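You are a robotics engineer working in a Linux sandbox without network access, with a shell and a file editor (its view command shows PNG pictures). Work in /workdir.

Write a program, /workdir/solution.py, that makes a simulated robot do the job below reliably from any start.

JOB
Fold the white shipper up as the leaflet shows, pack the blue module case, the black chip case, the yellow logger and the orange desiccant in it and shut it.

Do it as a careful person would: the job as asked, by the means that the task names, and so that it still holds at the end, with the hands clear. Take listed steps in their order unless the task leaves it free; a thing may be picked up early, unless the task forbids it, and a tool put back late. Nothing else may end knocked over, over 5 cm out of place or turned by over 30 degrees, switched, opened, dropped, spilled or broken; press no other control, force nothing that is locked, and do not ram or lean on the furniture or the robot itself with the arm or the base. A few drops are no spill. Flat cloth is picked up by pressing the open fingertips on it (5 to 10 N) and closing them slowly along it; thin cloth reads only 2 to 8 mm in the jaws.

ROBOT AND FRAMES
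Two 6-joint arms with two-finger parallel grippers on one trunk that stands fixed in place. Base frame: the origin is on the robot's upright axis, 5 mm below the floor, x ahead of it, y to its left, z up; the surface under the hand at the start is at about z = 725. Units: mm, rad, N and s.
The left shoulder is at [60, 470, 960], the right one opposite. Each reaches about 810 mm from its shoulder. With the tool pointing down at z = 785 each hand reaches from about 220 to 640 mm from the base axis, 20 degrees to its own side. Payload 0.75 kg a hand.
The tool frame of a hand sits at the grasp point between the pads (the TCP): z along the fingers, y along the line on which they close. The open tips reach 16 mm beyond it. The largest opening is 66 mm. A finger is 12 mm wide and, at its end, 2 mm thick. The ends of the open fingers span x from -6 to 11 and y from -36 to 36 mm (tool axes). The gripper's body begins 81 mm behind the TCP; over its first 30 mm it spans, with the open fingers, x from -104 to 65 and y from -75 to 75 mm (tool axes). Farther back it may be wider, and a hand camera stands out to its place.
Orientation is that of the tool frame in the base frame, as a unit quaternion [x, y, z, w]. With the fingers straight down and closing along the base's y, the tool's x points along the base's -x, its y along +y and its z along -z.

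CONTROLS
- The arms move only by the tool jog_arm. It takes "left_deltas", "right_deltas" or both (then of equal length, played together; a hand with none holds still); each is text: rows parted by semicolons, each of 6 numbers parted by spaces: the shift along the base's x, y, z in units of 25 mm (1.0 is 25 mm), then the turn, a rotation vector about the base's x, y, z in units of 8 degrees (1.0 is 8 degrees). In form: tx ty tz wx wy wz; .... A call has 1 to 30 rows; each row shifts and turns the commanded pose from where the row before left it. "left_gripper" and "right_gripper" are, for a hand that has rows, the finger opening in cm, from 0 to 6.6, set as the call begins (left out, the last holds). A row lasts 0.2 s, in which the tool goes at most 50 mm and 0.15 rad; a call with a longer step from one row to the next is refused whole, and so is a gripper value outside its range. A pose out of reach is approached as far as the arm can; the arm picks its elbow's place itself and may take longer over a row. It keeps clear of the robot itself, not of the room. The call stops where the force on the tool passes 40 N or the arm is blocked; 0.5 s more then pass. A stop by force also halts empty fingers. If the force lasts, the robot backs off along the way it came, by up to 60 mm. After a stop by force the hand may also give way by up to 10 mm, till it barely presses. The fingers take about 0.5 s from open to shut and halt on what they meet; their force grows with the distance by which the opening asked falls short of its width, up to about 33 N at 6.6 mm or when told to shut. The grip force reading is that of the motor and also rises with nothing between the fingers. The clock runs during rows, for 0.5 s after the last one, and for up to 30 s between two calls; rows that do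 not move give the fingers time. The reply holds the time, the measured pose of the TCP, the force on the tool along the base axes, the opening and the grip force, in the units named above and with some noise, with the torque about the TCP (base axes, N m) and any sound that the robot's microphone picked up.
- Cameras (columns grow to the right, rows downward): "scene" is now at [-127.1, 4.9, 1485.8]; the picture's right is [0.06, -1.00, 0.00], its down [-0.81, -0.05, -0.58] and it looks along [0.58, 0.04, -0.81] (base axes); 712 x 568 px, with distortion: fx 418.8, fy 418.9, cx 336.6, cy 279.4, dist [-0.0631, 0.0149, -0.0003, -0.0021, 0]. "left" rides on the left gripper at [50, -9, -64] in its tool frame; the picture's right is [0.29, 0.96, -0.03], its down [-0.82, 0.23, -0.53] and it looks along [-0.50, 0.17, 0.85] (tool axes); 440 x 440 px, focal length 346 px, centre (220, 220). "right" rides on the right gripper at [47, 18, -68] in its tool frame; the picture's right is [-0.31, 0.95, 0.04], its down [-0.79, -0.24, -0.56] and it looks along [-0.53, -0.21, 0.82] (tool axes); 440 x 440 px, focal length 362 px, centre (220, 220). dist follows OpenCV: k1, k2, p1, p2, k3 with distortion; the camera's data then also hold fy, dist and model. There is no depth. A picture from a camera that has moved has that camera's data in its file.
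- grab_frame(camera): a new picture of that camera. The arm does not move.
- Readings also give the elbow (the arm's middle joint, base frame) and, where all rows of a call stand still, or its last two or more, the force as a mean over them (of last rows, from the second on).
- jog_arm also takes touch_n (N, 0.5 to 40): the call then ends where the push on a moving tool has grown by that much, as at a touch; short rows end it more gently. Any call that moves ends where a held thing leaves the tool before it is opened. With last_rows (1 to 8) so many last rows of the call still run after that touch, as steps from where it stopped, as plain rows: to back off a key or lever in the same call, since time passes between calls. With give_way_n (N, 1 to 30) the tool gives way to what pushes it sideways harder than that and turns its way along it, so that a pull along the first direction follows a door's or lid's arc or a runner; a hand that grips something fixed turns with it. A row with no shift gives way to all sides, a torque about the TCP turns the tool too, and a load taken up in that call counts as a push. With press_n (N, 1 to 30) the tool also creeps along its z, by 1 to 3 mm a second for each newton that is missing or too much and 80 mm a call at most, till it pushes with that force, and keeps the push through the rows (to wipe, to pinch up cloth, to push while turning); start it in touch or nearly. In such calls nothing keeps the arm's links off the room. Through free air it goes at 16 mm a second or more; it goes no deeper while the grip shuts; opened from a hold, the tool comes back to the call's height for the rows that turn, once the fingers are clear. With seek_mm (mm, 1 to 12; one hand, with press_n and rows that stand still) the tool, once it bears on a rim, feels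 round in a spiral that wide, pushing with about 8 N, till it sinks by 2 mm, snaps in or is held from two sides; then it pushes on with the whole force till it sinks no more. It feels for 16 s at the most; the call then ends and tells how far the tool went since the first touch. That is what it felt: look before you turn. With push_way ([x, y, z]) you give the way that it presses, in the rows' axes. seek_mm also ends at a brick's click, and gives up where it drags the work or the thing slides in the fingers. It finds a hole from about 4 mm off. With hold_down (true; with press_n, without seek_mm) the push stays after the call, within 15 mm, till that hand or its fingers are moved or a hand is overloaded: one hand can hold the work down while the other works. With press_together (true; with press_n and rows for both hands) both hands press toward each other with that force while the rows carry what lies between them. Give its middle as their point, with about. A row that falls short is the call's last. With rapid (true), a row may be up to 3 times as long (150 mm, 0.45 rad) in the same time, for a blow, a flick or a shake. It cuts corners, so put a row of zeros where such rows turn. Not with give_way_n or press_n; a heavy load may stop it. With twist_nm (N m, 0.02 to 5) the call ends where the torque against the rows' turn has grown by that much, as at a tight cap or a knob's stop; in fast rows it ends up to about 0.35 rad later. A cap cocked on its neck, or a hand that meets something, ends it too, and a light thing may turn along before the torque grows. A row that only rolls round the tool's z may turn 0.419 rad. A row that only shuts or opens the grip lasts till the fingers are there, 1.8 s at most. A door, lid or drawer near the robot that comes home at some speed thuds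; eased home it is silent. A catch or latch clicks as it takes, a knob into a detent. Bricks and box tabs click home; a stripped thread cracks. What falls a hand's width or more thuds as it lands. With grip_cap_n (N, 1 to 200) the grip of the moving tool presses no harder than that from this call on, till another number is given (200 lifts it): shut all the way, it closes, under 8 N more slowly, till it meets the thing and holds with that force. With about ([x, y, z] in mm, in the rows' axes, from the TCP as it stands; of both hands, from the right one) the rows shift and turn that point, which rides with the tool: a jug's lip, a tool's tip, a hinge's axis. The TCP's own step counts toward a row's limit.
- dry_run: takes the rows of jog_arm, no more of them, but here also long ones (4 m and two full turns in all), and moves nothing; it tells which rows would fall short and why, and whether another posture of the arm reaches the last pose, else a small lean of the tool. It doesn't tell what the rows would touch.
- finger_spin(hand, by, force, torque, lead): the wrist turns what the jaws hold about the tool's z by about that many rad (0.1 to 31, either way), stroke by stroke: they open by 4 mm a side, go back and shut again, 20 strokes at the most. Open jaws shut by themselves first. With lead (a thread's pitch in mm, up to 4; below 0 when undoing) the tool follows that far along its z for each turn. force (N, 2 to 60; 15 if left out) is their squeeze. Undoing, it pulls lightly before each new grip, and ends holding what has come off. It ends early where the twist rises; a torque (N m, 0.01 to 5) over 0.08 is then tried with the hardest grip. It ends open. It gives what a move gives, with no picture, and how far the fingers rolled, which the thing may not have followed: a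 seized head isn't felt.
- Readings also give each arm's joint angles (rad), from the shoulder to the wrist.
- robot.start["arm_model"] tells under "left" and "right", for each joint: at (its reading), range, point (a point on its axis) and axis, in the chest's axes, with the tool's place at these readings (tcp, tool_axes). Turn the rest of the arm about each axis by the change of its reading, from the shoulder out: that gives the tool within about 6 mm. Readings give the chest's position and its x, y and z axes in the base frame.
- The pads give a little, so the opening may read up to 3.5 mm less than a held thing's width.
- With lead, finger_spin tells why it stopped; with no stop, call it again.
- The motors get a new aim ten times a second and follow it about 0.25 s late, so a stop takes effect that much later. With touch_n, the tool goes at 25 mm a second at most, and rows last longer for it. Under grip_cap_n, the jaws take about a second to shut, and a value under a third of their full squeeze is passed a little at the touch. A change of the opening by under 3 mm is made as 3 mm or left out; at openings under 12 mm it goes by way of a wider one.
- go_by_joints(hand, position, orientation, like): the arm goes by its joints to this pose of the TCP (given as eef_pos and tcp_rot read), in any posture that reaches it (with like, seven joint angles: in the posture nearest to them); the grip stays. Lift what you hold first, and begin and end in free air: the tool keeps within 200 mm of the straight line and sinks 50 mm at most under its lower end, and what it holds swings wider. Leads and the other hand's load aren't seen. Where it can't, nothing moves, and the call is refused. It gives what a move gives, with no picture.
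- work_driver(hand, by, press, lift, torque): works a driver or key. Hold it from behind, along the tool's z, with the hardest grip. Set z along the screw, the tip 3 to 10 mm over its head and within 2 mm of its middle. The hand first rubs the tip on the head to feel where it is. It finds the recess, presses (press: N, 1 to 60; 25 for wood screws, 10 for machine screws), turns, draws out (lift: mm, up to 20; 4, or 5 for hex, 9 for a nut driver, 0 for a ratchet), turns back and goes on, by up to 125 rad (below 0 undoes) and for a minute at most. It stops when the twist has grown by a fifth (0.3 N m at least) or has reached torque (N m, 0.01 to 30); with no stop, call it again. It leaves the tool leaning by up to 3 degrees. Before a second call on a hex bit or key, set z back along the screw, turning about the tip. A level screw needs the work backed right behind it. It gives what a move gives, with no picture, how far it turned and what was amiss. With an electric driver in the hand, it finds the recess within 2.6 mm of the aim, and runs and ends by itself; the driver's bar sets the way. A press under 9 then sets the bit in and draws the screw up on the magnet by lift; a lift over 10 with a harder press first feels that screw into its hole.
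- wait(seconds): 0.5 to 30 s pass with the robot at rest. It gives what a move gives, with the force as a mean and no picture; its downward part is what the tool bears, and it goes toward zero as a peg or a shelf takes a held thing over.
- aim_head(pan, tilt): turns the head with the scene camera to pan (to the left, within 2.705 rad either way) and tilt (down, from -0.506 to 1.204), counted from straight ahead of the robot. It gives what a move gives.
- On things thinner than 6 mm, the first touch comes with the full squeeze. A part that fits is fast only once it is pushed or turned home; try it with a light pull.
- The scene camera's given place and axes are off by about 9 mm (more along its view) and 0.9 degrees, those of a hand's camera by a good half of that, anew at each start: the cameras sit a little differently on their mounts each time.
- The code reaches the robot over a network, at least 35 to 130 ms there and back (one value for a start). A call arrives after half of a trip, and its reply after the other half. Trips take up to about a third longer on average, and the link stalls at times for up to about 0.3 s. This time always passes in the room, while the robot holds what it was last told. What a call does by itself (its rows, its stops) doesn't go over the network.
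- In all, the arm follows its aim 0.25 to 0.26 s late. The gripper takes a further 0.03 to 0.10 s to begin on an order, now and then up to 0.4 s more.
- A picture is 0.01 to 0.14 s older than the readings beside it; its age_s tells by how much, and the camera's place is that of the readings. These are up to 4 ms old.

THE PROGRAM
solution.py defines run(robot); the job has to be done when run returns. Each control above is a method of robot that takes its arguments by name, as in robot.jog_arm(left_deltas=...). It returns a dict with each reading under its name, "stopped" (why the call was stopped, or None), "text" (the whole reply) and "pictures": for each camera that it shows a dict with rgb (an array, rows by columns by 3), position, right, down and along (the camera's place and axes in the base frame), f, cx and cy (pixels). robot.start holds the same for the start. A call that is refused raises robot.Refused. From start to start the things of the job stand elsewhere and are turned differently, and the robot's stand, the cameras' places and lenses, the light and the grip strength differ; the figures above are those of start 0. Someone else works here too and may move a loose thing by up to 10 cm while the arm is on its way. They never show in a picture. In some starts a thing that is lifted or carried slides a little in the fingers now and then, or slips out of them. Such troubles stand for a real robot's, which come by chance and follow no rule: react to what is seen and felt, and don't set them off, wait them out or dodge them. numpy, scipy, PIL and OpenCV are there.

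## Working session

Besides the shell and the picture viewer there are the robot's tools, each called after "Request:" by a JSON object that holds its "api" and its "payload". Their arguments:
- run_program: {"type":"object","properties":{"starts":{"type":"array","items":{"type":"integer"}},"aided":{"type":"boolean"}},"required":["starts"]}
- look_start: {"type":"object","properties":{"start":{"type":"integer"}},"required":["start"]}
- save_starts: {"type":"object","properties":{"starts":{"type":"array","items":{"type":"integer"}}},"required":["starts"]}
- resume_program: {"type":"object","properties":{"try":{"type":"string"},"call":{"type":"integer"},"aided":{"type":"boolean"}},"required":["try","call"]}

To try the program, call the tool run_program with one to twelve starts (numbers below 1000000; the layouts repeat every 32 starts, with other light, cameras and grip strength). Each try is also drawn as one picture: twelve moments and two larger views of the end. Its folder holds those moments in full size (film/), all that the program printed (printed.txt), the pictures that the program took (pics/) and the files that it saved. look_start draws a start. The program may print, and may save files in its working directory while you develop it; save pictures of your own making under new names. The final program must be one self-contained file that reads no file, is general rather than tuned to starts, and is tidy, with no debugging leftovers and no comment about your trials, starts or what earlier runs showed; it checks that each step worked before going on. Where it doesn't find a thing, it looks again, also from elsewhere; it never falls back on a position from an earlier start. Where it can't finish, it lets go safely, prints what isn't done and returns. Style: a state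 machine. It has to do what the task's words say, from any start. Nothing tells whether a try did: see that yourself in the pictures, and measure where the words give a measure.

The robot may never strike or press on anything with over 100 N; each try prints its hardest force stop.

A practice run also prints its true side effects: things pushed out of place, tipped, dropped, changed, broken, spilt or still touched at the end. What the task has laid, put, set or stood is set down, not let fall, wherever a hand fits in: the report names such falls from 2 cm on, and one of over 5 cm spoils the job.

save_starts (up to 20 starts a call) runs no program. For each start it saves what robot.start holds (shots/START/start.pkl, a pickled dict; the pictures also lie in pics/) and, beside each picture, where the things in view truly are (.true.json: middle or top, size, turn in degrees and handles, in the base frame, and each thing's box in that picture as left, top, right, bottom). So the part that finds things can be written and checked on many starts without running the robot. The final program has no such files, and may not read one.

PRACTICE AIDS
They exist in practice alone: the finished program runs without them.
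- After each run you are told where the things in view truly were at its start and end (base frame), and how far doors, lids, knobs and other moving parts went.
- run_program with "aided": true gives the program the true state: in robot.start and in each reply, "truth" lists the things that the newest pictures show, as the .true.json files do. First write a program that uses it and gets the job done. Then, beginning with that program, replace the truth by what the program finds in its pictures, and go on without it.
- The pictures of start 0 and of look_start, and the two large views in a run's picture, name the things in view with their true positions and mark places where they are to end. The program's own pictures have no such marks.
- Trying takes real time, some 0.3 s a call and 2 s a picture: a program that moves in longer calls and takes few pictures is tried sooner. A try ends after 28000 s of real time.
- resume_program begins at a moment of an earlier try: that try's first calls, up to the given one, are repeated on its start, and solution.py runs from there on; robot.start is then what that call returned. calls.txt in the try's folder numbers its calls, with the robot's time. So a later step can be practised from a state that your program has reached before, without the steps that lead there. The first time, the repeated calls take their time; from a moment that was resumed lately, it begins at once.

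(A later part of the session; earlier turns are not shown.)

```bash
cd /workdir && cat src/2_model.py src/3_vision.py
```

```text
# ---------------------------------------------------------------- the shipper
# Its frame lies on the table under the middle of the bottom, with y toward the lid and x away
# from the robot. Where the lid lies to the right the frame is a mirror image and the hands swap.

CARD = 3.0
Panel = namedtuple('Panel', 'parent hinge out outline')


def make_panels():
    """Each panel's parent, a point of its crease, the azimuth in which it lies and its outline."""
    def whole(half):
        return np.array(half + [(-x, y) for x, y in half[::-1]], float)

    panels = {
        'bottom': Panel(None, (0, 0), 0, whole([(101.5, -86.6), (101.5, 86.5)])),
        'front wall': Panel('bottom', (0, -86.6), -90, whole([(103, -135.6), (103, -86.6)])),
        'wall top': Panel('front wall', (0, -135.6), -90, whole([(99, -142.5), (99, -135.6)])),
        'inner wall': Panel('wall top', (0, -142.5), -90, whole([(96, -190.2), (99, -142.5)])),
        'back wall': Panel('bottom', (0, 86.5), 90, whole([(101, 86.5), (101, 135.7)])),
        'lid': Panel('back wall', (0, 135.7), 90, whole([(97, 135.7), (97, 298.5)])),
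        'flap': Panel('lid', (0, 298.5), 90, whole([(92.2, 298.5), (80.7, 338.9)]))}
    for end, s in (('far', 1), ('near', -1)):
        side = end + ' side'
        for name, parent, hinge, out, outline in (
                ('side', 'bottom', (101.5, 0), 90 - 90 * s,
                 [(101.5, -83.2), (150.4, -83.2), (150.4, 83.2), (101.5, 83.2)]),
                ('front ear', side, (0, -83.2), -90,
                 [(104.7, -83.2), (104.7, -143.7), (138.7, -143.7), (148.5, -124), (148.5, -83.2)]),
                ('back ear', side, (0, 83.2), 90,
                 [(148.5, 83.2), (148.5, 119), (138.5, 138.7), (104.7, 138.7), (104.7, 83.2)]),
                ('wing', 'lid', (97, 0), 90 - 90 * s,
                 [(97, 138), (108.1, 143.9), (120.3, 155.2), (130.3, 170.5), (138, 186.4),
                  (138.2, 275.4), (97, 291.8)]),
                ('tab', 'inner wall', (0, -190.2), -90,
                 [(40, -193.2), (72, -193.2), (73, -190.2), (39, -190.2)])):
            panels[f'{end} {name}'] = Panel(parent, (s * hinge[0], hinge[1]), out,
                                            (np.array(outline) * [s, 1])[::s])
    return panels


PANELS = make_panels()
NAMES = list(PANELS)


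def panel_poses(folds):
    """Where each panel is, for the given angles of the creases."""
    poses = {None: np.eye(4)}
    for name, p in PANELS.items():
        poses[name] = poses[p.parent]
        if folds.get(name):
            axes = rz(rad(p.out)) @ ry(-rad(folds[name])) @ rz(-rad(p.out))
            hinge = np.r_[p.hinge, CARD / 2]
            poses[name] = poses[name] @ pose(axes, hinge - axes @ hinge)
    return poses


def within(outline, points):
    """Which points lie in a convex, anticlockwise outline."""
    along = np.roll(outline, -1, 0) - outline
    outward = np.c_[along[:, 1], -along[:, 0]]
    return (points[..., :2] @ outward.T <= (outline * outward).sum(1)).all(-1)


def make_rim(spacing=5):
    """Points along the panels' borders: panel number, place, outward normal, whether it is a cut."""
    rows = []
    for k, p in enumerate(PANELS.values()):
        for a, b in zip(p.outline, np.roll(p.outline, -1, 0)):
            n, t = int(norm(b - a) / spacing), unit(b - a)
            rows += [(k, np.r_[a + (b - a) * i / n, CARD / 2], (t[1], -t[0], 0)) for i in range(1, n)]
    panel, place, normal = map(np.array, zip(*rows))
    cut = ~np.any([within(p.outline, place + normal) for p in PANELS.values()], 0)
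    return panel, place, normal, cut


RIM = make_rim()


def folded(folds, panel, points, weight=1):
    """Points (or, with weight 0, directions) of the flat blank as they lie in the folded one."""
    poses = panel_poses(folds)
    stack = np.array([poses[name] for name in NAMES])[panel]
    return np.einsum('nij,nj->ni', stack[:, :3, :3], points) + weight * stack[:, :3, 3]


def first_card(folds, eye, points):
    """How far beyond each point a ray from the eye first meets card."""
    poses, nearest = panel_poses(folds), np.full(points.shape[:-1], np.inf)
    for name, p in PANELS.items():
        start = apply(inv(poses[name]), eye)
        rays = (points - eye) @ poses[name][:3, :3]
        t = (CARD / 2 - start[2]) / (rays[..., 2] + 1e-9)
        hit = (t > 0) & within(p.outline, start + t[..., None] * rays)
        nearest = np.where(hit, np.minimum(nearest, t), nearest)
    return (nearest - 1) * norm(points - eye, axis=-1)


class Edges:
    """The borders that show from an eye: steps from card to table, or dark cuts before card."""

    def __init__(self, folds, eye, focal, only=NAMES):
        chosen = np.isin(RIM[0], [NAMES.index(name) for name in only])
        panel, flat, normal, cut = (column[chosen] for column in RIM)
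        place, normal = folded(folds, panel, flat), folded(folds, panel, normal, 0)
        up = folded(folds, panel, flat * 0 + [0, 0, 1], 0)
        sight = unit(eye - place)
        pixel = norm(eye - place, axis=1) / focal
        facing, tilt = (normal * sight).sum(1), (up * sight).sum(1)
        across = unit(normal * np.abs(tilt)[:, None] - up * (facing * np.sign(tilt))[:, None])
        wide = 2 + 2 * pixel[:, None]
        here, inner, near, outer = first_card(folds, eye, np.array(
            [place, place - wide * across, place + 2 * across, place + (1 + wide) * across]))
        step = np.isinf(near) & np.isinf(outer)
        dark = np.isfinite(near) & np.isfinite(outer) & cut & (facing > 0.3) & (place[:, 2] > 6)
        keep = (here > -3) & np.isfinite(inner) & (step | dark)
        flat[:, 2] += step * np.sign(tilt) * CARD / 2
        self.panel, self.flat, self.across, self.step = panel[keep], flat[keep], across[keep], step[keep]
        self.breadth = np.where(step, 1, 1.3 + facing * CARD / 2 / pixel)[keep]
        self.place = self.placed(folds)

    def placed(self, folds):
        return folded(folds, self.panel, self.flat)


# ---------------------------------------------------------------- seeing

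class View:
    """A picture, the pose of its camera and the part of it that the robot does not cover."""

    def __init__(self, picture, camera, parts, slack):
        self.rgb, self.camera = np.asarray(picture['rgb']), camera
        self.focal = np.array([picture['f'], picture.get('fy') or picture['f']])
        self.centre = np.array([picture['cx'], picture['cy']]) - 0.5
        self.lens = np.array(picture.get('dist', np.zeros(5)), float)
        self.gray = cv2.GaussianBlur(self.rgb.min(2).astype(np.float32), (0, 0), 0.6) + 5
        free = np.zeros(self.gray.shape, np.uint8)
        free[4:-4, 4:-4] = 1
        for part in parts:
            points = apply(inv(camera), (part[:, None] + corners(*[[-slack, slack]] * 3)).reshape(-1, 3))
            ahead = points[points[:, 2] > 10]
            if len(ahead) > 2:
                cv2.fillConvexPoly(free, cv2.convexHull(self.pixels(ahead).astype(np.int32)), 0)
        self.free = free > 0

    def pixels(self, points):
        """Where points of the camera's frame show."""
        x, y = np.moveaxis(points[..., :2] / np.maximum(points[..., 2:], 1), -1, 0)
        if self.lens.any():
            k1, k2, p1, p2, k3 = self.lens
            x, y = x.clip(-2, 2), y.clip(-2, 2)
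            r = np.minimum(x * x + y * y, 3)
            x, y = x * k + 2 * p1 * x * y + p2 * (r + 2 * x * x), y * k + 2 * p2 * x * y + p1 * (r + 2 * y * y)
        return np.stack([x, y], -1) * self.focal + self.centre

    def cells(self, pixels):
        rows, columns = self.gray.shape
        whole = np.rint(pixels).astype(int)
        return whole[..., 1].clip(0, rows - 1), whole[..., 0].clip(0, columns - 1)

    def edges(self, seen, folds, only=NAMES):
        """The shipper's borders, where `seen` is its pose in the camera's frame."""
        return Edges(folds, inv(seen)[:3, 3], self.focal[0], only)

    def best(self, candidates, edges, play):
        """The candidate for `seen` that has most card inside the outline and table outside it."""
        some = np.flatnonzero(edges.step)[::3]
        band = np.array([edges.place[some] + s * play * edges.across[some] for s in (-1, 1)]).reshape(-1, 3)
        level, scores = np.log(cv2.GaussianBlur(self.gray, (0, 0), 1.5)), []
        for batch in np.array_split(candidates, len(candidates) // 1000 + 1):
            cells = self.cells(self.pixels(band @ batch[:, :3, :3].transpose(0, 2, 1) + batch[:, None, :3, 3]))
            inside, outside = np.split(level[cells], 2, 1)
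            free = np.logical_and(*np.split(self.free[cells], 2, 1))
            scores.append(((inside - outside).clip(-0.2, 0.35) * free).sum(1))
        return candidates[np.concatenate(scores).argmax()]

    def match(self, seen, edges, reach):
        """For each border point: the edge's pixel, its normal, whether it was found, whether it is in view."""
        at = self.pixels(apply(seen, edges.place))
        normal = unit(self.pixels(apply(seen, edges.place + edges.across)) - at)
        offsets = np.arange(-reach, reach + 0.01, 0.2)
        gray = []
        for side in (-1, 0, 1):
            p = at[:, None] + (offsets + side * edges.breadth[:, None])[..., None] * normal[:, None]
            gray.append(map_coordinates(self.gray, [p[..., 1], p[..., 0]], order=3, prefilter=False))
        inner, middle, outer = gray
        strength = np.where(edges.step[:, None], inner - outer,
                            (inner + outer) / 2 - middle - 0.3 * np.abs(inner - outer))
        peak = (strength * (1 - 0.3 * (offsets / max(reach, 5)) ** 2)).argmax(1)
        found = at + offsets[peak][:, None] * normal
        shown = self.free[self.cells(at)] & self.free[self.cells(found)]
        clear = strength.max(1) > np.where(edges.step, 0.07, 0.035) * middle.max(1)
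        return found, normal, shown & clear & (peak > 0) & (peak < len(offsets) - 1), shown

    def misfit(self, seen, folds, reach):
        """A function of `seen` and the folds: the borders' distances from the edges found near them."""
        edges = self.edges(seen, folds)
        found, normal, good, _ = self.match(seen, edges, reach)

        def distances(other, other_folds=None):
            place = edges.place if other_folds is None else edges.placed(other_folds)
            return ((self.pixels(apply(other, place[good])) - found[good]) * normal[good]).sum(1)
        return distances

    def support(self, seen, folds, only=NAMES, reach=1.4):
        """How many border points lie on an edge, and how many are in view."""
        edges = self.edges(seen, folds, only)
        return tuple(mask.sum() for mask in self.match(seen, edges, reach)[2:])

    def from_above(self, image, middle, span, height, scale):
        """An image of this view, laid out on a level plane: rows along x, columns along y."""
        x, y = np.meshgrid(*[np.arange(m - s, m + s, scale) for m, s in zip(middle, span)], indexing='ij')
        at = self.pixels(apply(inv(self.camera), np.stack([x, y, x * 0 + height], -1))).astype(np.float32)
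        return cv2.remap(image, at[..., 0], at[..., 1], cv2.INTER_LINEAR)


def solve(residuals, start, noise):
    """A robust fit of unknowns that are each expected within 1 of zero."""
    def cost(x):
        r = residuals(x) / noise
        return np.r_[np.sign(r) * np.sqrt(np.log1p(r * r)), x]
    return least_squares(cost, start, method='lm', xtol=1e-4, ftol=1e-5).x


def slides(xs, ys, yaws):
    """Every combination of shifts and turns in the table's plane."""
    grid = corners(xs, ys, rad(yaws))
    out = np.tile(np.eye(4), (len(grid), 1, 1))
    out[:, :3, :3], out[:, :2, 3] = turn(grid * [0, 0, 1]), grid[:, :2]
    return out


def around(half, step):
    return np.arange(-half, half + step / 2, step)


def fit_shipper(view, frame, folds, loose=()):
    """Refines the shipper's place on the table and the angles of the loose creases."""
    def state(x):
        angles = {name: folds[name] + 5 * d for name, d in zip(loose, x[3:])}
        return frame @ pose(rz(0.04 * x[2]), [8 * x[0], 8 * x[1], 0]), {**folds, **angles}

    def seen(x):
        placed, angles = state(x)
        return inv(view.camera) @ placed, angles

    x = np.zeros(3 + len(loose))
    for reach in (4, 2, 1.4):
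        distances = view.misfit(*seen(x), reach)
        x = solve(lambda x: distances(*seen(x)), x, reach / 3)
    return state(x)


def search_shipper(view, frame, folds, span, yaws):
    """Looks for the shipper round a place, first roughly and then finely."""
    seen = inv(view.camera) @ frame
    seen = view.best(seen @ slides(around(span[0], 14), around(span[1], 14), yaws), view.edges(seen, folds), 14)
    seen = view.best(seen @ slides(around(16, 4), around(16, 4), around(6, 1)), view.edges(seen, folds), 5)
    return fit_shipper(view, view.camera @ seen, folds)[0]


def find_fold(view, frame, folds, name, low, high):
    """The angle of one crease at which its panel's borders lie best on edges."""
    angles, scores = np.arange(low, high + 1, 2.0), []
    for angle in angles:
        found, shown = view.support(inv(view.camera) @ frame, {**folds, name: angle}, [name], 1.0)
        scores.append(found / (shown + 4) - abs(angle - folds[name]) / 400)
    return angles[np.argmax(scores)]


def find_camera(view, frame):
    """The pose of a hand's camera, from the flat blank's outline in its picture."""
    seen = inv(view.camera) @ frame
    grid = corners(around(0.18, 0.015), around(0.18, 0.015), around(0.15, 0.03))
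    turns = np.tile(np.eye(4), (len(grid), 1, 1))
    turns[:, :3, :3] = turn(grid)
    seen = view.best(turns @ seen, view.edges(seen, {}), 7)
    x, spread = np.zeros(6), np.repeat([20, 0.06], 3)
    for reach in (14, 8, 4, 2):
        distances = view.misfit(nudge(x * spread) @ seen, {}, reach)
        x = solve(lambda x: distances(nudge(x * spread) @ seen), x, reach / 4)
    return frame @ inv(nudge(x * spread) @ seen)
```

```bash
cd /workdir && cat dev1.py dev2.py
```

```text
from kin import *
import pickle,os,cv2
np.set_printoptions(precision=1,suppress=True,linewidth=170)
TIP=pose(np.eye(3),[0,0,16.])
SAG=np.array([0,2.5,3,0,20,0])*1e-3
PLAY=np.array([3.5,16,4,4,4,4])*1e-3
KP=np.array([100.,265,227,30,70,10.4])
OFF7={'left':D([-2.62,-0.31,-0.28,6.76,1.01,0.04]),'right':D([-0.06,-0.08,0.1,0.21,-0.91,-3.04])}
def sh(T,d): return pose(T[:3,:3],T[:3,3]+np.asarray(d,float))
def line(A,B,step=30,turn=.11):
    n=int(np.ceil(max(1,np.linalg.norm(B[:3,3]-A[:3,3])/step,np.linalg.norm(vr(B[:3,:3]@A[:3,:3].T))/turn)))
    return [interp(A,B,(i+1)/n) for i in range(n)]
def poly(A,Ts,step=30,turn=.11):
    out=[]
    for T in Ts: out+=line(A,T,step,turn);A=T
    return out
LOG=open('out.txt' if 'runs' in os.getcwd() else '/dev/stdout','w')
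def say(*a): print(*a,file=LOG,flush=True)
class Hand:
    def __init__(s,h,r):
        s.h=h;s.off=OFF7[h].copy();s.cmd=Tof(r,h);s.dir=np.zeros(6);s.bias=np.zeros(6);s.read(r);s.aim=s.tip;s.push=np.zeros(3);s.next=None
    def read(s,r):
        s.q=qof(r,s.h);s.tip=fk(s.h,s.q+s.off)@TIP;s.F=np.array(r[s.h+'_ft_force']);s.w=r[s.h+'_gripper_width'];s.M=np.array(r[s.h+'_moment'])
    def joints(s,T,near=None):
        q=ik(s.h,T@inv(TIP),near)
        if q is None or (q-s.off<LO).any() or (q-s.off>HI).any(): raise ValueError(f'unreachable {s.h} {T[:3,3]} {q}')
        return q-s.off
    def rows(s,path,fresh):
        Q=[s.q if fresh else s.joints(s.aim,s.q)]
        for T in path: Q.append(s.joints(T,Q[-1]))
        Q=np.array(Q);out=[];s.qc=[]
        for k in range(len(Q)):
            k0=max(k-1,0)
            for j in range(6):
                d=Q[k0+1:k0+4,j]-Q[k0,j];m=np.nonzero(np.abs(d)>.002)[0]
                if len(m): s.dir[j]=np.sign(d[m[0]])
            P,A,T=chain(s.h,Q[k]);F=s.push if s.next is None else s.push+(s.next-s.push)*k/(len(Q)-1)
            qc=Q[k]-SAG*grav(s.h,Q[k])+PLAY*s.dir-s.bias+np.cross(A,(T@TIP)[:3,3]-P)@F*1e-3/KP;T=fk(s.h,qc);s.qc.append(qc)
            out.append(' '.join('%.5f'%v for v in np.r_[(T[:3,3]-s.cmd[:3,3])/25,np.degrees(vr(T[:3,:3]@s.cmd[:3,:3].T))/8]));s.cmd=T
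        s.aim=path[-1];s.qd=Q[-1];s.push=F;s.next=None
        return out
class Rig:
    def __init__(s,robot,state=None):
        s.robot=robot;s.r=robot.start;s.H={h:Hand(h,s.r) for h in SIGN};s.log=[];s.n=0;s.tr={};s.B=np.eye(4)
        if state: s.H,s.tr,s.B=pickle.load(open('/workdir/runs/'+state+'.pkl','rb'))
        else: s.see(robot.start)
        assert all(np.abs(H.q-qof(s.r,h)).max()<.01 for h,H in s.H.items()),'state mismatch'
        s.L,s.R=s.H['left'],s.H['right']
    def mark(s,name):
        pickle.dump((s.H,s.tr,s.B),open(name+'.pkl','wb'));say('MARK',name,'clock',s.r['clock'])
    def took(s,r):
        s.r=r
        for H in s.H.values(): H.read(r)
        x=[l for l in r['text'].split('\n') if not l.startswith(('left_','right_','chest','head','clock')) and 'joints allow' not in l and not l.startswith('stop')]
        if r['stopped']:
            for H in s.H.values(): H.cmd=Tof(r,H.h)
        if x or r['stopped']: say('  !!',r['stopped'],x)
    def jump(s,h,T):
        H=s.H[h];q=H.joints(T);C=fk(h,q)
        s.took(s.robot.go_by_joints(hand=h,position=list(C[:3,3]),orientation=list(Rot.from_matrix(C[:3,:3]).as_quat()),like=list(np.insert(q,2,0))))
        H.cmd=C;H.aim=T;s.log.append(dict(kind='jump',h=h,qc=[q],q=H.q,r=s.r))
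    def play(s,fresh=False,tag=None,**to):
        for h in SIGN:
            if h+'_push' in to: s.H[h].next=s.B[:3,:3]@np.array(to.pop(h+'_push'),float)
        kw={k:to.pop(k) for k in list(to) if k not in SIGN}
        n=max(map(len,to.values()))
        R={h:s.H[h].rows(P+[P[-1]]*(n-len(P)),fresh) for h,P in to.items()}
        for i in range(0,n+1,30):
            s.took(s.robot.jog_arm(**{h+'_deltas':'; '.join(R[h][i:i+30]) for h in R},**kw))
            for h in R: s.log.append(dict(kind='move',h=h,qc=s.H[h].qc[i:i+30],q=s.H[h].q,tag=tag,F=s.H[h].F,M=s.H[h].M,dir=s.H[h].dir.copy(),qd=s.H[h].qd))
        if tag:
            for h in R: H=s.H[h];say(tag,h[0],'aim',app(inv(s.B),H.aim[:3,3]),'err',s.B[:3,:3].T@(H.tip[:3,3]-H.aim[:3,3]),'F',(s.B[:3,:3].T@H.F).round(),'w',H.w)
    def go(s,step=25,**to):
        for h in SIGN:
            if h in to: to[h]=poly(s.H[h].tip if to.get('fresh') else s.H[h].aim,to[h] if isinstance(to[h],list) else [to[h]],step)
        s.play(**to)
    def see(s,g):
        now={t['name'].replace('white shipper','').strip():t for t in g['truth']};s.tr.update(now)
        if '' in now:
            t=now[''];yaw=D(t['yaw'])
            s.Bt=pose(rz(yaw),np.array(t['centre'])-[0,0,1.5])
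            if s.B[2,3]==0: s.B=s.Bt
        return now
    def pic(s,c,tag=''):
        g=s.robot.grab_frame(camera=c);now=s.see(g);s.n+=1;p=g['pictures'][c];a=p['rgb'][...,::-1]
        if c=='scene':
            from vis0 import proj
            u=proj(p,camT(p),app(s.B,[0,30,30])).astype(int);a=a[max(0,u[1]-130):u[1]+110,max(0,u[0]-140):u[0]+140]
        else: a=a[::-1,::-1]
        cv2.imwrite(f'p{s.n:02d}{c[0]}_{tag}.png',a)
        ab=lambda n:''.join(w[0] for w in n.split())
        say('   pic',s.n,c[0],tag,*([now['']['centre'],now['']['yaw'],now['']['tilt']] if '' in now else []),' '.join(f"{ab(n)}={t['now']:.1f}" for n,t in sorted(now.items()) if abs(t.get('now',0))>.5))
        return p
    def save(s): pickle.dump(s.log,open('log.pkl','wb'))
def lean(toward,by,x):
    """tool orientation: wrist displaced toward azimuth 'toward' by angle 'by'; tool x at azimuth x before leaning"""
    a=D(toward);return rv(D(by)*np.array([-np.sin(a),np.cos(a),0]))@frame([0,0,-1],[np.cos(D(x)),np.sin(D(x)),0])
class Flap:
    """frame at a crease: u outward, z up"""
    def __init__(s,B,p,out,lam,xaz):
        s.B=B;s.p=np.r_[p,0.];s.u=np.array([np.cos(D(out)),np.sin(D(out)),0]);s.ax=np.cross(s.u,[0,0,1]);s.R0=lean(xaz if lam>0 else xaz+180,abs(lam),xaz)
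    def at(s,u,z,phi,off=0):
        R=rv(D(phi)*s.ax)
        return s.B@pose(R@s.R0,s.p+u*s.u+[0,0,z]+off*R@s.u)
def radial(h,p,by,roll=0,side=0):
    d=SHOULDER[h]-p;az=np.degrees(np.arctan2(d[1],d[0]));u=unit([d[0],d[1],0])
    return pose(rv(D(side)*u)@lean(az,by,az)@rz(D(roll)),p)
from dev1 import *
AZ={'left':90,'right':-90}
def locate(g):
    g.pic('scene');t=g.tr[''];c=np.array(t['centre']);yaw=D(t['yaw'])
    g.B=pose(rz(yaw),[c[0],c[1],g.B[2,3]])
def ang(g,n): return g.tr[n]['now']
def at(g,h,p,by=40,az=None,x=None):
    az=AZ[h] if az is None else az
    return g.B@pose(lean(az,by,az if x is None else x),p)
def hold(g,h,x,y,by=40,P=18):
    z=3+9*np.sin(D(by))
    g.go(**{h:[at(g,h,[x,y,80],by),at(g,h,[x,y,z+9],by)],h+'_gripper':0})
    g.go(**{h:at(g,h,[x,y,z+1],by)},step=3)
    g.play(**{h:[g.H[h].aim]*4,h+'_push':[0,0,-P]},tag='hold')
def free(g,h,z=80):
    g.play(**{h:[g.H[h].aim]*2,h+'_push':[0,0,0]});g.go(**{h:sh(g.H[h].aim,[0,0,z])})
def away(g,h): g.go(**{h:at(g,h,[-20,-SIGN[h]*330,130],10)},step=40)
def pinch(g,h,f,L=49,roll=35,cap=12,P=20,to=None):
    a=62-L;w=lambda p:a*np.cos(D(p))+np.sqrt(L**2-(a*np.sin(D(p)))**2)
    g.go(**{h:[f.at(-a,80,-2,33),f.at(-a,12,-2,33)],h+'_gripper':6.6},step=35)
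    g.go(**{h:f.at(-a,3.5,-2,33)},step=3)
    g.play(**{h:[f.at(-a,3.5,-2,33)]*4,h+'_push':[0,0,-P]},tag='press')
    g.play(**{h:[f.at(-a,3.5,-2,31.5)]*3+[f.at(-a,3.5,p,w(p)/2) for p in np.arange(0,roll+.1,2.5)],h+'_gripper':0},grip_cap_n=cap,tag='roll');g.pic(h)
    if to is not None:
        g.play(**{h:line(g.H[h].aim,f.at(-1,7,roll,24),2.5),h+'_push':[0,0,0]},tag='lift');g.pic(h)
        g.play(**{h:[b@inv(f.B)@g.H[h].aim for b in line(f.B,to,8,.03)]},tag='carry');g.pic(h);f.B=to;a=1
    g.play(**{h:[g.H[h].aim]*2,h+'_push':[0,0,0],h+'_gripper':min(6.6,g.H[h].w/10+.5)})
    g.go(**{h:f.at(-a,30,roll-15,33)})
    g.go(**{h:f.at(-a,80,0,33),h+'_gripper':6.6},grip_cap_n=200);g.pic(h)
def push(g,h,f,a0,a1,r=38,lam=37,L=49,dwell=10,roll=0):
    f.R0=rv(D(roll)*f.ax)@f.R0;f.p=f.p-[0,0,20*np.sin(D(roll))]
    dz=4;arc=lambda a:f.at(r*np.cos(D(a))+1.5*np.sin(D(a)),1.5+r*np.sin(D(a))-1.5*np.cos(D(a))+dz,0,-26)
    u=L*np.cos(D(a0));z=max(7,r*np.sin(D(a0))-6)+dz;H=g.H[h]
    g.go(**{h:[f.at(u+9,80,0,-26),f.at(u+9,z,0,-26)],h+"_gripper":5.2},step=25)
    g.play(**{h:line(H.aim,f.at(u-3,z,0,-26),4)+[arc(a) for a in np.arange(a0+5,a1+.1,5)]});a=a1
    for i in range(6):
        p=app(inv(g.B),H.tip[:3,3])-f.p;m=np.degrees(np.arctan2(p[2]-dz-1.5,p@f.u+26))+2.4;say('  cmd',a,'meas',round(m,1),'r',np.hypot(p[2]-dz-1.5,p@f.u+26).round(),H.F)
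        if m>a1-2: break
        b=a+min(12,a1-m);g.play(**{h:[arc(x) for x in np.linspace(a,b,3)]});a=b
    g.robot.wait(seconds=dwell);g.pic(h)
    g.play(**{h:[arc(a) for a in np.arange(a,70,-7)]})
    g.go(**{h:sh(g.H[h].aim,[0,0,45])})
def ear(g,h,sx,sy,a1,r=42,z=17,by=33,dwell=9,a0=0):
    def arc(a,gap=3):
        c,s=np.cos(D(a)),np.sin(D(a));R=lean(AZ[h],by,AZ[h])
        return g.B@pose(R,np.array([sx*(101.5-r*s+gap*c-27),sy*(83.2+r*c+(gap+3)*s),z]))
    g.go(**{h:[sh(arc(a0,28),[0,0,60]),arc(a0,28)],h+'_gripper':5.4},step=25)
    g.play(**{h:line(arc(a0,28),arc(a0),6)+[arc(a) for a in np.arange(a0,a1+.1,7.5)]},tag='ear');g.robot.wait(seconds=dwell);g.pic(h)
    g.play(**{h:[arc(a,6) for a in np.arange(a1,65,-12)]})
    g.go(**{h:sh(g.H[h].aim,[0,0,60])})
def grab(g,h,f,a0,to,L=49,cap=25):
    ue=L*np.cos(D(a0));s=L*np.sin(D(a0))-3
    g.go(**{h:[f.at(ue/2,70,0),f.at(ue/2,12,0)],h+'_gripper':min(6.6,ue/10+1.2)},step=35)
    g.go(**{h:f.at(ue/2,4,0)},step=3,tag='down')
    P=[f.at(ue/2,4,0)]*2+[f.at(L*np.cos(D(a))-s/np.tan(D(a))/2,1+L*np.sin(D(a))-s,0) for a in np.arange(a0,80,6)]
    g.play(**{h:P,h+'_gripper':0},grip_cap_n=cap,tag='grab');g.pic('scene')
    g.play(**{h:[b@inv(f.B)@g.H[h].aim for b in line(f.B,to,8,.03)]},tag='carry');g.pic('scene');f.B=to
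    g.play(**{h:[g.H[h].aim]*2,h+'_gripper':6.6})
    g.go(**{h:sh(g.H[h].aim,[0,0,50])},grip_cap_n=200);g.pic(h)
def guard(main,robot,state=None):
    try: main(Rig(robot,state))
    except Exception: import traceback;say(traceback.format_exc()[-300:])
def roll_pt(fw,b,r):
    e=lambda a:np.array([np.cos(D(a)),np.sin(D(a))])
    return np.array([0,1.5])+49*e(fw)+6.9*e(fw+b/2)+r*e(fw+b)+1.5*e(fw+b-90)
def pinch2(g,h,f,L=49,a=10,roll=35,cap=12,P=20,r0=-2):
    H=g.H[h]
    def now():
        T=inv(g.B)@H.tip;z=T[:3,2];phi=np.degrees(np.arctan2(z@f.u,-z[2]));p=T[:3,3]-f.p
        return np.array([p@f.u-H.w/2*np.cos(D(phi)),p[2]-H.w/2*np.sin(D(phi)),phi,H.w])
    g.go(**{h:[f.at(-a,80,r0,33),f.at(-a,12,r0,33)],h+'_gripper':6.6},step=35)
    g.go(**{h:f.at(-a,3.5,r0,33)},step=3);say('down',now())
    g.play(**{h:[f.at(-a,3.5,r0,33)]*4,h+'_push':[0,0,-P]});say('press',now())
    g.play(**{h:[f.at(-a,3.5,r0,x) for x in (32,(33+(L+a)/2)/2,(L+a)/2)],h+'_gripper':(L+a-6)/10},grip_cap_n=24);say('shut',now())
    u=now()[0];a=H.w-L;w=lambda p:a*np.cos(D(p))+np.sqrt(L**2-(a*np.sin(D(p)))**2)
    g.play(**{h:[f.at(u,3.5,p,w(p)/2) for p in np.arange(0,roll+.1,2.5)],h+'_gripper':(H.w-7)/10},grip_cap_n=cap);say('roll',now());g.pic(h)
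    g.play(**{h:[H.aim],h+'_push':[0,0,-6]});say('eased',now())
    g.play(**{h:[sh(H.aim,[0,0,2])],h+'_push':[0,0,0],h+'_gripper':min(6.6,g.H[h].w/10+.5)})
    g.go(**{h:f.at(u,30,roll-15,33)})
    g.go(**{h:f.at(u,80,0,33),h+'_gripper':6.6},grip_cap_n=200)
def lidT(bw,l,lf=None):
    T=np.eye(4)
    for y,a in ((86.5,bw),(135.7,l),(298.5,lf)):
        if a is not None: R=rx(D(a));p=np.array([0,y,1.5]);T=T@pose(R,p-R@p)
    return T
```

```bash
cd /workdir && for n in 021 029 030 031 034 035; do echo "#### $n"; cat runs/${n}_*/solution.py; done
```

```text
#### 021
import sys; sys.path.insert(0,'/workdir')
from dev2 import *
def main(g):
    g.B=B=pose(rz(D(10.7)),[443,-56,715.5])
    g.jump('left',at(g,'left',[0,330,130],10));g.jump('right',at(g,'right',[-50,-110,100],10))
    C=pose(np.eye(3),[405,-60,715.5])
    side=lambda sx:Flap(g.B,[sx*101.5,-55],90-90*sx,10,-90)
    pinch(g,'right',side(-1));locate(g);grab(g,'right',side(-1),ang(g,'left side'),C);locate(g)
    pinch(g,'right',side(1));locate(g)
    g.mark('pinch')
    away(g,'right');hold(g,'left',0,20)
    for sx,n in ((1,'right side'),(-1,'left side')): push(g,'right',Flap(g.B,[sx*101.5,-20],90-90*sx,37,-90),ang(g,n),135);locate(g)
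    g.mark('sides')
    for sx in (-1,1): ear(g,'right',sx,-1,135)
    away(g,'right');locate(g);g.mark('ears')
def run(robot): guard(main,robot)
#### 029
import sys; sys.path.insert(0,'/workdir')
from dev2 import *
def main(g):
    h='right'
    away(g,'right');hold(g,'left',0,25)
    for sx,n in ((1,'right side'),(-1,'left side')): push(g,'right',Flap(g.B,[sx*101.5,-20],90-90*sx,37,-90),ang(g,n),149);locate(g)
    g.mark('sides')
    for sx in (-1,1): ear(g,'right',sx,-1,135)
    away(g,'right');free(g,'left');away(g,'left');locate(g);g.mark('fears')
    hold(g,'right',0,-50,30,14)
    for sx in (-1,1): ear(g,'left',sx,1,135)
    away(g,'left');free(g,'right');locate(g);g.mark('ears')
    pinch(g,h,Flap(g.B,[0,-137],-90,0.01,180),L=53,cap=13);locate(g)
    away(g,h);hold(g,'left',0,35);g.mark('fp')
    f=Flap(g.B,[0,-86.6],-90,.01,180)
    o=lambda fw,b,r=36:f.at(*roll_pt(fw,b,r),-25,-15)
    g.go(right=[f.at(112,60,-25,-15),f.at(112,20,-25,-15)],right_gripper=3);g.go(right=f.at(110,5,-25,-15),step=5)
    g.play(right=line(g.R.aim,f.at(94,5,-25,-15),4)+[o(a,12+a*.25) for a in range(0,91,5)],tag='up');g.pic(h)
    g.play(right=[o(90,b) for b in range(35,101,5)],tag='over');g.robot.wait(seconds=8);g.pic(h)
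    g.play(right=[o(90-t*45,100-t*50) for t in np.linspace(0,1,8)]);g.go(right=sh(g.R.aim,[0,0,40]));g.pic('scene');g.mark('f1')
def run(robot): guard(main,robot,'021_start7/pinch')
#### 030
import sys; sys.path.insert(0,'/workdir')
from dev2 import *
def main(g):
    h='right'
    f=Flap(g.B,[0,-86.6],-90,.01,180)
    I=lambda fw,b,w=66,r=36,roll=0:f.at(*roll_pt(fw,b,r),roll,w/2+1)
    seg=lambda a,b,n,**k:[I(*x,**k) for x in np.linspace(a,b,n+1)[1:]]
    g.go(right=[f.at(20,125,-10),f.at(42,125,0,33),f.at(42,80,0,33)],right_gripper=6.6)
    g.play(right=line(g.R.aim,I(52,49),6)+seg((52,49),(80,85),8),tag='a');g.pic(h)
    g.play(right=seg((80,85),(76,112),6),tag='b');g.pic(h)
    g.play(right=seg((76,112),(86,130),6),right_push=[0,0,-6],tag='c');g.pic(h);g.mark('f2')
    for w,z in ((50,22),(38,20),(26,18),(14,16),(0,16)):
        g.go(right=f.at(-w/2+3 if w<45 else -10,z,0) if w>0 else f.at(-4,z,0),right_gripper=w/10,step=4,tag='w');g.pic(h);say(g.r['text'][-80:] if 'sound' in g.r['text'] else '')
    g.pic('scene');g.mark('f3')
def run(robot): guard(main,robot,'029_start7/f1')
#### 031
import sys; sys.path.insert(0,'/workdir')
from dev2 import *
def main(g):
    h='right'
    f=Flap(g.B,[0,-86.6],-90,.01,180)
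    g.go(right=f.at(-1,33,0),right_gripper=5.4,step=6,tag='w',right_push=[0,0,-4])
    for w,z in ((40,33),(30,32),(22,28),(14,24),(0,22)):
        g.go(right=f.at(-w/2+1.5 if w<35 else -8,z,0) if w>0 else f.at(-3.5,z,0),right_gripper=w/10,step=8,tag='w');g.pic(h)
    g.play(right=[g.R.aim]*4,right_push=[0,0,-15],tag='p');g.pic(h)
    g.play(right=[g.R.aim]*2,right_push=[0,0,0]);g.play(right=[g.R.aim]*2,right_gripper=4);g.pic(h)
    g.go(right=sh(g.R.aim,[0,0,60]));g.pic(h)
    g.pic('scene');g.mark('f3')
def run(robot): guard(main,robot,'030_start7/f2')
#### 034
import sys; sys.path.insert(0,'/workdir')
from dev2 import *
def main(g):
    h='right'
    f=Flap(g.B,[48,-86.6],-90,-14,180)
    W=44
    I=lambda u,z:f.at(u,z,0,W/2+1)
    g.go(right=[f.at(20,125,-10),I(42,125),I(42,72)],right_gripper=W/10)
    g.go(right=[I(30,70),I(10,76),I(-8,74),I(-25,66)],step=5,tag='a')
    g.go(right=[I(-29,52),I(-28,40),I(-22,28)],step=3,right_push=[0,0,-12],tag='d');g.pic(h)
    g.go(right=f.at(-11,24,0),right_gripper=2.5,step=8,tag='w',right_push=[0,0,-10]);g.pic(h)
    g.go(right=f.at(-6,22,0),right_gripper=1.2,step=8,tag='w',right_push=[0,0,-6]);g.pic(h)
    free(g,'left')
    K=lambda z:at(g,'left',[-46,-95,z],60,100,190)
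    g.go(left=[at(g,'left',[-50,-10,110],60,100,190),K(80),K(66)],tag='k');g.pic(h);g.mark('f2')
    g.go(left=K(58),step=2,tag='k')
    for P in (12,24):
        g.play(left=[K(55)]*3,left_push=[0,0,-P],tag='p');g.pic(h)
    g.go(right=f.at(-3.5,22,0),right_gripper=0,step=8,tag='w');g.pic(h)
    for p in (6,12,18):
        w=(10+28*np.sin(D(p-5)))/np.cos(D(p))
        g.go(right=f.at(-8.5,22-(28/np.cos(D(p))-28+10*np.tan(D(p))),p,w/2),right_push=[0,0,-15],tag='r');g.pic(h)
    g.took(g.robot.wait(seconds=8));g.pic(h);g.mark('f3')
def run(robot): guard(main,robot,'029_start7/f1')
#### 035
import sys; sys.path.insert(0,'/workdir')
from dev2 import *
def main(g):
    h='right'
    f=Flap(g.B,[48,-86.6],-90,-14,180)
    K=lambda z,y=-95:at(g,'left',[-46,y,z],60,100,190)
    g.go(right=f.at(-3.5,22,0),right_gripper=0,step=8,tag='w',right_push=[0,0,-15]);g.pic(h)
    g.go(left=K(58),step=2,tag='k')
    g.play(left=[K(55,-92)]*3,left_push=[0,0,-28],tag='p');g.pic(h)
    for p in (12,0,12):
        w=(10+28*np.sin(D(p-5)))/np.cos(D(p))
        g.go(right=f.at(-8.5,22-(28/np.cos(D(p))-28+10*np.tan(D(p))),p,w/2),right_push=[0,0,-18],tag='r');g.pic(h)
    g.took(g.robot.wait(seconds=8));g.pic(h);g.mark('f3')
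    for P in (33,38,43,48):
        g.play(left=[K(55,-92)]*3,left_push=[0,0,-P],tag='p');g.pic(h)
        if g.r['stopped']: break
def run(robot): guard(main,robot,'034_start7/f2')
```

```bash
cd /workdir && for n in 051 052 053 057 059; do echo "#### $n"; cat runs/${n}_*/solution.py; done; cat c2.py util.py t2.py last.sh mont.py
```

```text
#### 051
import sys; sys.path.insert(0,'/workdir')
from dev2 import *
def main(g):
    h='left'
    push(g,h,Flap(g.B,[97,235],0,30,90),21,143,r=32,L=41)
    free(g,'right');g.go(right=at(g,'right',[0,0,110]));locate(g)
    g.go(left=sh(g.L.aim,[0,0,30]))
    pinch2(g,h,Flap(g.B,[-97,225],180,-.1,90),L=41,a=16);locate(g)
    g.go(left=at(g,h,[0,280,80],30))
    hold(g,'right',0,162)
    push(g,h,Flap(g.B,[-97,235],180,30,90),22,143,r=32,L=41)
    f=Flap(g.B,[0,298.5],90,.01,180)
    g.go(left=f.at(50,90,0))
    push(g,h,f,23,115,r=32,L=40.4)
    free(g,'right');g.go(right=at(g,'right',[0,-25,110]));locate(g);g.mark('lid')
    hold(g,'right',0,-25,22,15)
    g.go(left=at(g,'left',[0,200,110],33))
    for sx in (-1,1): ear(g,'left',sx,1,152,by=42,a0=60)
    g.go(left=at(g,'left',[0,250,110],33));free(g,'right',70);locate(g)
    R=lambda z:at(g,'right',[0,-72,z],64,-90,180)
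    g.go(right=[at(g,'right',[0,-90,110],30,-90,180),R(85),R(62)]);g.go(right=R(53),step=3)
    g.play(right=[R(53)]*4,right_push=[0,0,-20],tag='ridge');locate(g);g.mark('ridge')
    lf=ang(g,'lid flap')
    G=lambda t,y=328:g.B@lidT(t*.8,t*.2,lf)@pose(frame([0,-1,0],[-1,0,0]),[0,y,1.5])
    g.go(left=[G(0,390),G(0)],left_gripper=3);g.play(left=[g.L.aim],left_gripper=0,grip_cap_n=12)
    g.play(left=[G(t) for t in range(0,70,3)],tag='lift');g.robot.wait(seconds=4);g.pic('scene')
    g.play(left=[G(t) for t in range(70,29,-5)]);g.play(left=[g.L.aim],left_gripper=5);g.go(left=G(30,370),grip_cap_n=200);g.pic('scene');g.mark('up')
    K=lambda bw,l,by,s=278,d=0,w=66:at(g,'left',app(lidT(bw,l),[0,s,d]),by,90,180)@pose(np.eye(3),[0,-w/2,0])
    def path(*P,n=12): return [K(*(np.array(a)+(np.array(b)-a)*(i+1)/n)) for a,b in zip(P,P[1:]) for i in range(n)]
    g.go(left=[at(g,'left',[0,330,180],20,90,180),K(5,1,55,370),K(5,2,55)],left_gripper=6.6,tag='in')
    g.play(left=path((5,2,55),(40,10,60))+path((40,10,60),(90,15,43),n=20),tag='a');g.pic('scene')
    g.play(left=path((90,15,43),(90,50,35)),tag='b');g.pic('scene');g.mark('b')
    g.play(right=[g.R.aim]*2,right_push=[0,0,0]);g.go(right=at(g,'right',[0,-75,56],45,-90,180));g.pic('scene')
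    g.play(left=path((90,50,35),(90,70,35)),tag='c');g.pic('scene');g.mark('c')
    g.play(left=path((90,70,35),(90,82,35),n=6),tag='d');g.pic('scene');g.pic('right')
    g.go(right=[sh(g.R.aim,[0,-20,8]),sh(g.R.aim,[0,-90,20])]);g.go(right=at(g,'right',[0,-160,80],60,-90,-90),right_gripper=6.6);g.pic('right')
    g.play(left=path((90,82,35),(90,90,35),n=6),tag='e');g.pic('scene');g.pic('right')
    g.play(left=[g.L.aim]*4,left_push=[0,0,-8],tag='press');g.robot.wait(seconds=15);g.pic('scene');g.mark('shut')
    g.play(left=[g.L.aim]*4,left_push=[0,0,0]);g.go(left=sh(g.L.aim,[0,0,40]),step=3);g.pic('right');g.robot.wait(seconds=25);g.pic('scene');g.pic('right')
def run(robot): guard(main,robot,'037_start7/lp')
#### 052
import sys; sys.path.insert(0,'/workdir')
from dev2 import *
def main(g):
    lf=ang(g,'lid flap')
    G=lambda t,y=328:g.B@lidT(t*.8,t*.2,lf)@pose(frame([0,-1,0],[-1,0,0]),[0,y,1.5])
    g.go(left=[G(0,390),G(0)],left_gripper=3);g.play(left=[g.L.aim],left_gripper=0,grip_cap_n=12)
    g.play(left=[G(t) for t in range(0,58,3)],tag='lift');g.robot.wait(seconds=4);g.pic('scene')
    g.play(left=[G(t) for t in range(55,29,-5)]);g.play(left=[g.L.aim],left_gripper=5);g.go(left=G(30,370),grip_cap_n=200);g.pic('scene');g.mark('up')
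    K=lambda bw,l,by,s=278,d=0,w=66:at(g,'left',app(lidT(bw,l),[0,s,d]),by,90,180)@pose(np.eye(3),[0,-w/2,0])
    def path(*P,n=12): return [K(*(np.array(a)+(np.array(b)-a)*(i+1)/n)) for a,b in zip(P,P[1:]) for i in range(n)]
    g.go(left=[at(g,'left',[0,330,180],20,90,180),K(5,1,55,370),K(5,2,55)],left_gripper=6.6,tag='in')
    g.play(left=path((5,2,55),(40,10,60))+path((40,10,60),(90,15,43),n=20),tag='a');g.pic('scene')
    g.play(left=path((90,15,43),(90,50,35)),tag='b');g.pic('scene');g.mark('b')
    g.play(right=[g.R.aim]*2,right_push=[0,0,0]);g.go(right=at(g,'right',[0,-75,56],45,-90,180));g.pic('scene')
    g.play(left=path((90,50,35),(90,70,35)),tag='c');g.pic('scene');g.mark('c')
    g.play(left=path((90,70,35),(90,82,35),n=6),tag='d');g.pic('scene');g.pic('right')
    g.go(right=[sh(g.R.aim,[0,-20,8]),sh(g.R.aim,[0,-90,20])]);g.go(right=at(g,'right',[0,-160,80],60,-90,-90),right_gripper=6.6);g.pic('right')
    g.play(left=path((90,82,35),(90,90,35),n=6),tag='e');g.pic('scene');g.pic('right')
    g.play(left=[g.L.aim]*4,left_push=[0,0,-8],tag='press');g.robot.wait(seconds=15);g.pic('scene');g.mark('shut')
    g.play(left=[g.L.aim]*4,left_push=[0,0,0]);g.go(left=sh(g.L.aim,[0,0,40]),step=3);g.pic('right');g.robot.wait(seconds=25);g.pic('scene');g.pic('right')
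def run(robot): guard(main,robot,'051_start7/ridge')
#### 053
import sys; sys.path.insert(0,'/workdir')
from dev2 import *
def main(g):
    K=lambda bw,l,by,s=278,d=0,w=66:at(g,'left',app(lidT(bw,l),[0,s,d]),by,90,180)@pose(np.eye(3),[0,-w/2,0])
    def path(*P,n=12): return [K(*(np.array(a)+(np.array(b)-a)*(i+1)/n)) for a,b in zip(P,P[1:]) for i in range(n)]
    R=lambda p:at(g,'right',p,64,-90,180)
    T=lambda l,lf:R(app(lidT(90,l,lf),[0,298.5+19,-1]))
    g.play(left=path((90,50,35),(90,64,35),n=7),tag='c');g.pic('scene');g.mark('c')
    g.play(right=[g.R.aim]*2,right_push=[0,0,0]);g.go(right=[R([0,-74,59]),R([0,-112,64]),R([0,-108,110]),T(64,40)]);g.pic('scene')
    g.play(right=[T(64,a) for a in range(45,106,5)],tag='tuck');g.pic('scene')
    g.play(left=[K(90,l,35) for l in range(65,82,2)],right=[T(l,105) for l in range(65,82,2)],tag='d');g.pic('scene');g.pic('right')
    g.go(right=[sh(g.R.aim,[0,-20,4]),sh(g.R.aim,[0,-90,20])]);g.go(right=at(g,'right',[0,-160,80],60,-90,-90),right_gripper=6.6);g.pic('right')
    g.play(left=path((90,81,35),(90,90,35),n=6),tag='e');g.pic('scene');g.pic('right')
    g.play(left=[g.L.aim]*4,left_push=[0,0,-8],tag='press');g.robot.wait(seconds=15);g.pic('scene');g.mark('shut')
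    g.play(left=[g.L.aim]*4,left_push=[0,0,0]);g.go(left=sh(g.L.aim,[0,0,40]),step=3);g.pic('right');g.robot.wait(seconds=25);g.pic('scene');g.pic('right')
def run(robot): guard(main,robot,'052_start7/b')
#### 057
import sys; sys.path.insert(0,'/workdir')
from dev2 import *
from scipy.optimize import brentq
def main(g):
    K=lambda bw,l,by,s=278,d=0,w=66:at(g,'left',app(lidT(bw,l),[0,s,d]),by,90,180)@pose(np.eye(3),[0,-w/2,0])
    def S(l,y=88.5,z=38):
        b=np.array([0,y,z]);P=lambda s:app(lidT(90,l),[0,s,0]);p=P(brentq(lambda s:np.linalg.norm(P(s)-b)-66,140,230));d=p-b
        return at(g,'left',(p+b)/2,np.degrees(np.arctan2(d[2],-d[1])),90,180)
    R=lambda p:at(g,'right',p,64,-90,180)
    T=lambda l,lf:R(app(lidT(90,l,lf),[0,298.5+21,-1]))
    g.go(left=[K(90,64,35,200),K(90,64,26,195),S(64,88,66),S(64,106,58),S(64,106,38),S(64)],step=6,tag='back');g.pic('scene');g.mark('s')
    g.play(right=[g.R.aim]*2,right_push=[0,0,0]);g.go(right=[R([0,-74,59]),R([0,-112,64]),R([0,-108,110]),T(64,40)]);g.pic('scene')
    g.play(right=[T(64,a) for a in range(45,126,5)],tag='tuck');g.pic('scene')
    g.play(left=[S(l) for l in range(65,82,2)],right=[T(l,125) for l in range(65,82,2)],tag='d');g.pic('scene');g.pic('right')
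    g.go(right=[sh(g.R.aim,[0,-20,4]),sh(g.R.aim,[0,-90,20])]);g.go(right=at(g,'right',[0,-160,80],60,-90,-90),right_gripper=6.6);g.pic('right')
    g.play(left=[S(l) for l in range(82,93,2)],tag='e');g.pic('scene');g.pic('right')
    g.play(left=[g.L.aim]*4,left_push=[0,0,-12],tag='press');g.robot.wait(seconds=15);g.pic('scene');g.mark('shut')
    g.play(left=[g.L.aim]*4,left_push=[0,0,0]);g.go(left=sh(g.L.aim,[0,20,60]),step=3);g.pic('right');g.robot.wait(seconds=25);g.pic('scene');g.pic('right')
def run(robot): guard(main,robot,'053_start7/c')
#### 059
import sys; sys.path.insert(0,'/workdir')
from dev2 import *
from scipy.optimize import brentq
def main(g):
    def S(l,y=88.5):
        b=np.array([0,y,38-(l-64)*.6]);P=lambda s:app(lidT(90,l),[0,s,0]);p=P(brentq(lambda s:np.linalg.norm(P(s)-b)-66,140,230));d=p-b
        return at(g,'left',(p+b)/2,np.degrees(np.arctan2(d[2],-d[1])),90,180)
    R=lambda p,by=64,w=0:at(g,'right',p,by,-90,180)@pose(np.eye(3),[0,-w/2,0])
    T=lambda l,lf:R(app(lidT(90,l,lf),[0,298.5+25,-1]),24,50)
    g.play(right=[g.R.aim]*2,right_push=[0,0,0]);g.go(right=[R([0,-74,59]),R([0,-125,64])]);g.go(right=[R([0,-115,110],24,50),T(64,45)],right_gripper=5);g.pic('scene')
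    g.play(right=[T(64,a) for a in range(50,116,5)],left=[g.L.aim],left_push=[0,-7,0],right_push=[0,7,-2],tag='tuck');g.pic('scene');g.pic('right')
    g.play(left=[S(l) for l in range(65,82,2)],right=[T(l,180-l) for l in range(65,82,2)],tag='d');g.pic('scene');g.pic('right')
    g.play(left=[S(l) for l in range(82,93,2)],right=[g.R.aim],left_push=[0,0,-8],right_push=[0,0,0],tag='e');g.pic('right')
    g.go(right=[sh(g.R.aim,[0,-20,15]),sh(g.R.aim,[0,-90,30])]);g.go(right=at(g,'right',[0,-160,80],60,-90,-90),right_gripper=6.6);g.pic('right')
    g.play(left=[g.L.aim]*4,left_push=[0,0,-20],tag='press');g.robot.wait(seconds=15);g.pic('scene');g.mark('shut')
    g.play(left=[g.L.aim]*4,left_push=[0,0,0]);g.go(left=sh(g.L.aim,[0,20,60]),step=3);g.pic('right');g.robot.wait(seconds=25);g.pic('scene');g.pic('right')
def run(robot): guard(main,robot,'057_start7/s')
from vis0 import *; import pickle,sys
np.set_printoptions(precision=2,suppress=True,linewidth=150)
B,Ps=pickle.load(open(sys.argv[1]+'/fit.pkl','rb'))
P,N=outline()
for h in SIGN:
    V=[l for l in Ps if l['cam']==h]
    for l in V:
        Tr=Tof(l['r'],h);l['C']=inv(Tr)@camT(l['pic'])
    C=pose(Rot.from_matrix([l['C'][:3,:3] for l in V]).mean().as_matrix(),np.mean([l['C'][:3,3] for l in V],0))
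    print(h,'C',C[:3,3],np.std([l['C'][:3,3] for l in V],0))
    for l in V:
        l['q']=ik(h,camT(l['pic'])@inv(C),qof(l['r'],h));l['g']=grav(h,l['q'])
    print('q vs read',np.abs([l['q']-qof(l['r'],h) for l in V]).max(0)*1e3)
    for name,use in (('off',[1,1,0,0,1]),('off+grav',[1,1,1,0,1]),('all',[1,1,1,1,1])):
        sig=np.r_[[.05]*6,[3]*3,[.006]*3,[0,.003,.003,.02,.02,.02],[0,0,0,.01,.01,.01],[.4]*3,[0,0,.002]]*np.repeat(use,6)
        def cam(x,l):
            x=x*sig;return dT(x[24:30])@inv(B)@fk(h,l['q']+x[:6]+x[12:18]*l['g']+x[18:24]*np.tanh(l['g']/.03))@C@dT(x[6:12])
        def f0(x):
            r=[]
            for l in V: E=inv(l['T'])@cam(x,l);r+=[E[:3,3]/2,vr(E[:3,:3])/.006]
            return np.r_[np.concatenate(r),x]
        x=least_squares(f0,np.zeros(30),loss='soft_l1').x
        for reach in (8,4,2):
            M=[]
            for l in V:
                u,n=imnorm(l['pic'],cam(x,l),P,N);m,k=match(l['pic'],u,n,reach,l['mask']);M.append((m[k],n[k],P[k]))
            f=lambda x:np.r_[np.concatenate([((proj(l['pic'],cam(x,l),Q)-m)*n).sum(1) for l,(m,n,Q) in zip(V,M)]),x*2]
            r=least_squares(f,x,loss='soft_l1');x=r.x
        X=x*sig
        print(name,'n',len(r.fun),'med',np.median(np.abs(r.fun)).round(3),'off',np.degrees(X[:6]),'cam',X[6:9],np.degrees(X[9:12]),'\n   comp',np.degrees(X[12:18]),'back',np.degrees(X[18:24]),X[24:27])
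    for l in V:
        T,x1,k,m,n,e=fitcam(l['pic'],cam(x,l),P,N,l['mask'],sig=(2,.01),reaches=(4,2));l['T']=T
        tip=lambda Tc:app(Tc@inv(C@dT(X[6:12])),[0,0,16])
        print('  ',l['q'],l['g'][3:],'res',x1[:3],np.degrees(x1[3:]),'tip err',tip(B@T)-app(fk(h,l['q']),[0,0,16]))
pickle.dump((B,Ps),open(sys.argv[1]+'/fit2.pkl','wb'))
import json,pickle,numpy as np
def truth(i):
    d={}
    for c in ['scene','left','right']:
        for t in json.load(open(f'shots/{i}/pics/000_{c}.true.json'))['things']: d[t['name']]=t
    return d
def start(i): return pickle.load(open(f'shots/{i}/start.pkl','rb'))
from prog import *
import util,time
np.set_printoptions(precision=1,suppress=True,linewidth=170)
camT=lambda p:pose(Rotation.from_matrix(np.c_[p['right'],p['down'],p['along']]).as_matrix(),p['position'])
for i in range(32):
    r=util.start(i);p=r['pictures']['scene'];t=util.truth(i)['white shipper'];t0=time.time()
    parts=sum([arm_parts(h,np.delete(r[h+'_joint angles'],2),66) for h in SIDE],[])
    v=View(p,camT(p),parts,15)
    B=search_shipper(v,shift(410,0,722),{},(170,280),np.arange(0,360,6))
    print(i,B[:2,3]-t['centre'][:2],round((deg(np.arctan2(B[1,0],B[0,0]))-t['yaw']+180)%360-180,1),*v.support(inv(v.camera)@B,{},reach=2),round(time.time()-t0,1),r['head pan, tilt'],round(p['f']))
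#!/bin/bash
# last.sh [cols size] : show out.txt of the newest run and montage its p*.png
rm -f /workdir/v/a.png; d=$(ls -d /workdir/runs/*/ | tail -1); cd $d; echo $d; cat out.txt; ls p[0-9]*.png >/dev/null 2>&1 && /workdir/mont.py a ${1:-4} ${2:-330} p[0-9]*.png
grep MARK out.txt | while read a n c t; do echo "$n -> call $(grep " $t s" calls.txt | tail -1)"; done
#!/usr/bin/env python3
"""mont.py out cols size files... : montage (file may be name:x0,y0,x1,y1)"""
import sys,cv2,numpy as np,os
out,cols,size=sys.argv[1],int(sys.argv[2]),int(sys.argv[3])
ims=[]
for f in sys.argv[4:]:
    crop=None
    if ':' in f: f,c=f.split(':'); crop=list(map(int,c.split(',')))
    a=cv2.imread(f)
    if crop: a=a[crop[1]:crop[3],crop[0]:crop[2]]
    s=size/a.shape[1]; a=cv2.resize(a,None,fx=s,fy=s,interpolation=cv2.INTER_CUBIC if s>1 else cv2.INTER_AREA)
    cv2.putText(a,os.path.basename(f)[:-4],(3,14),0,.5,(0,0,255),1,cv2.LINE_AA); ims.append(a)
rows=[]
for i in range(0,len(ims),cols):
    r=ims[i:i+cols]; H=max(a.shape[0] for a in r); R=np.zeros((H,cols*size,3),np.uint8)
    for j,a in enumerate(r): R[:a.shape[0],j*size:j*size+a.shape[1]]=a[:,:size]
    rows.append(R)
cv2.imwrite('/workdir/v/'+out+'.png',np.vstack(rows))
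```

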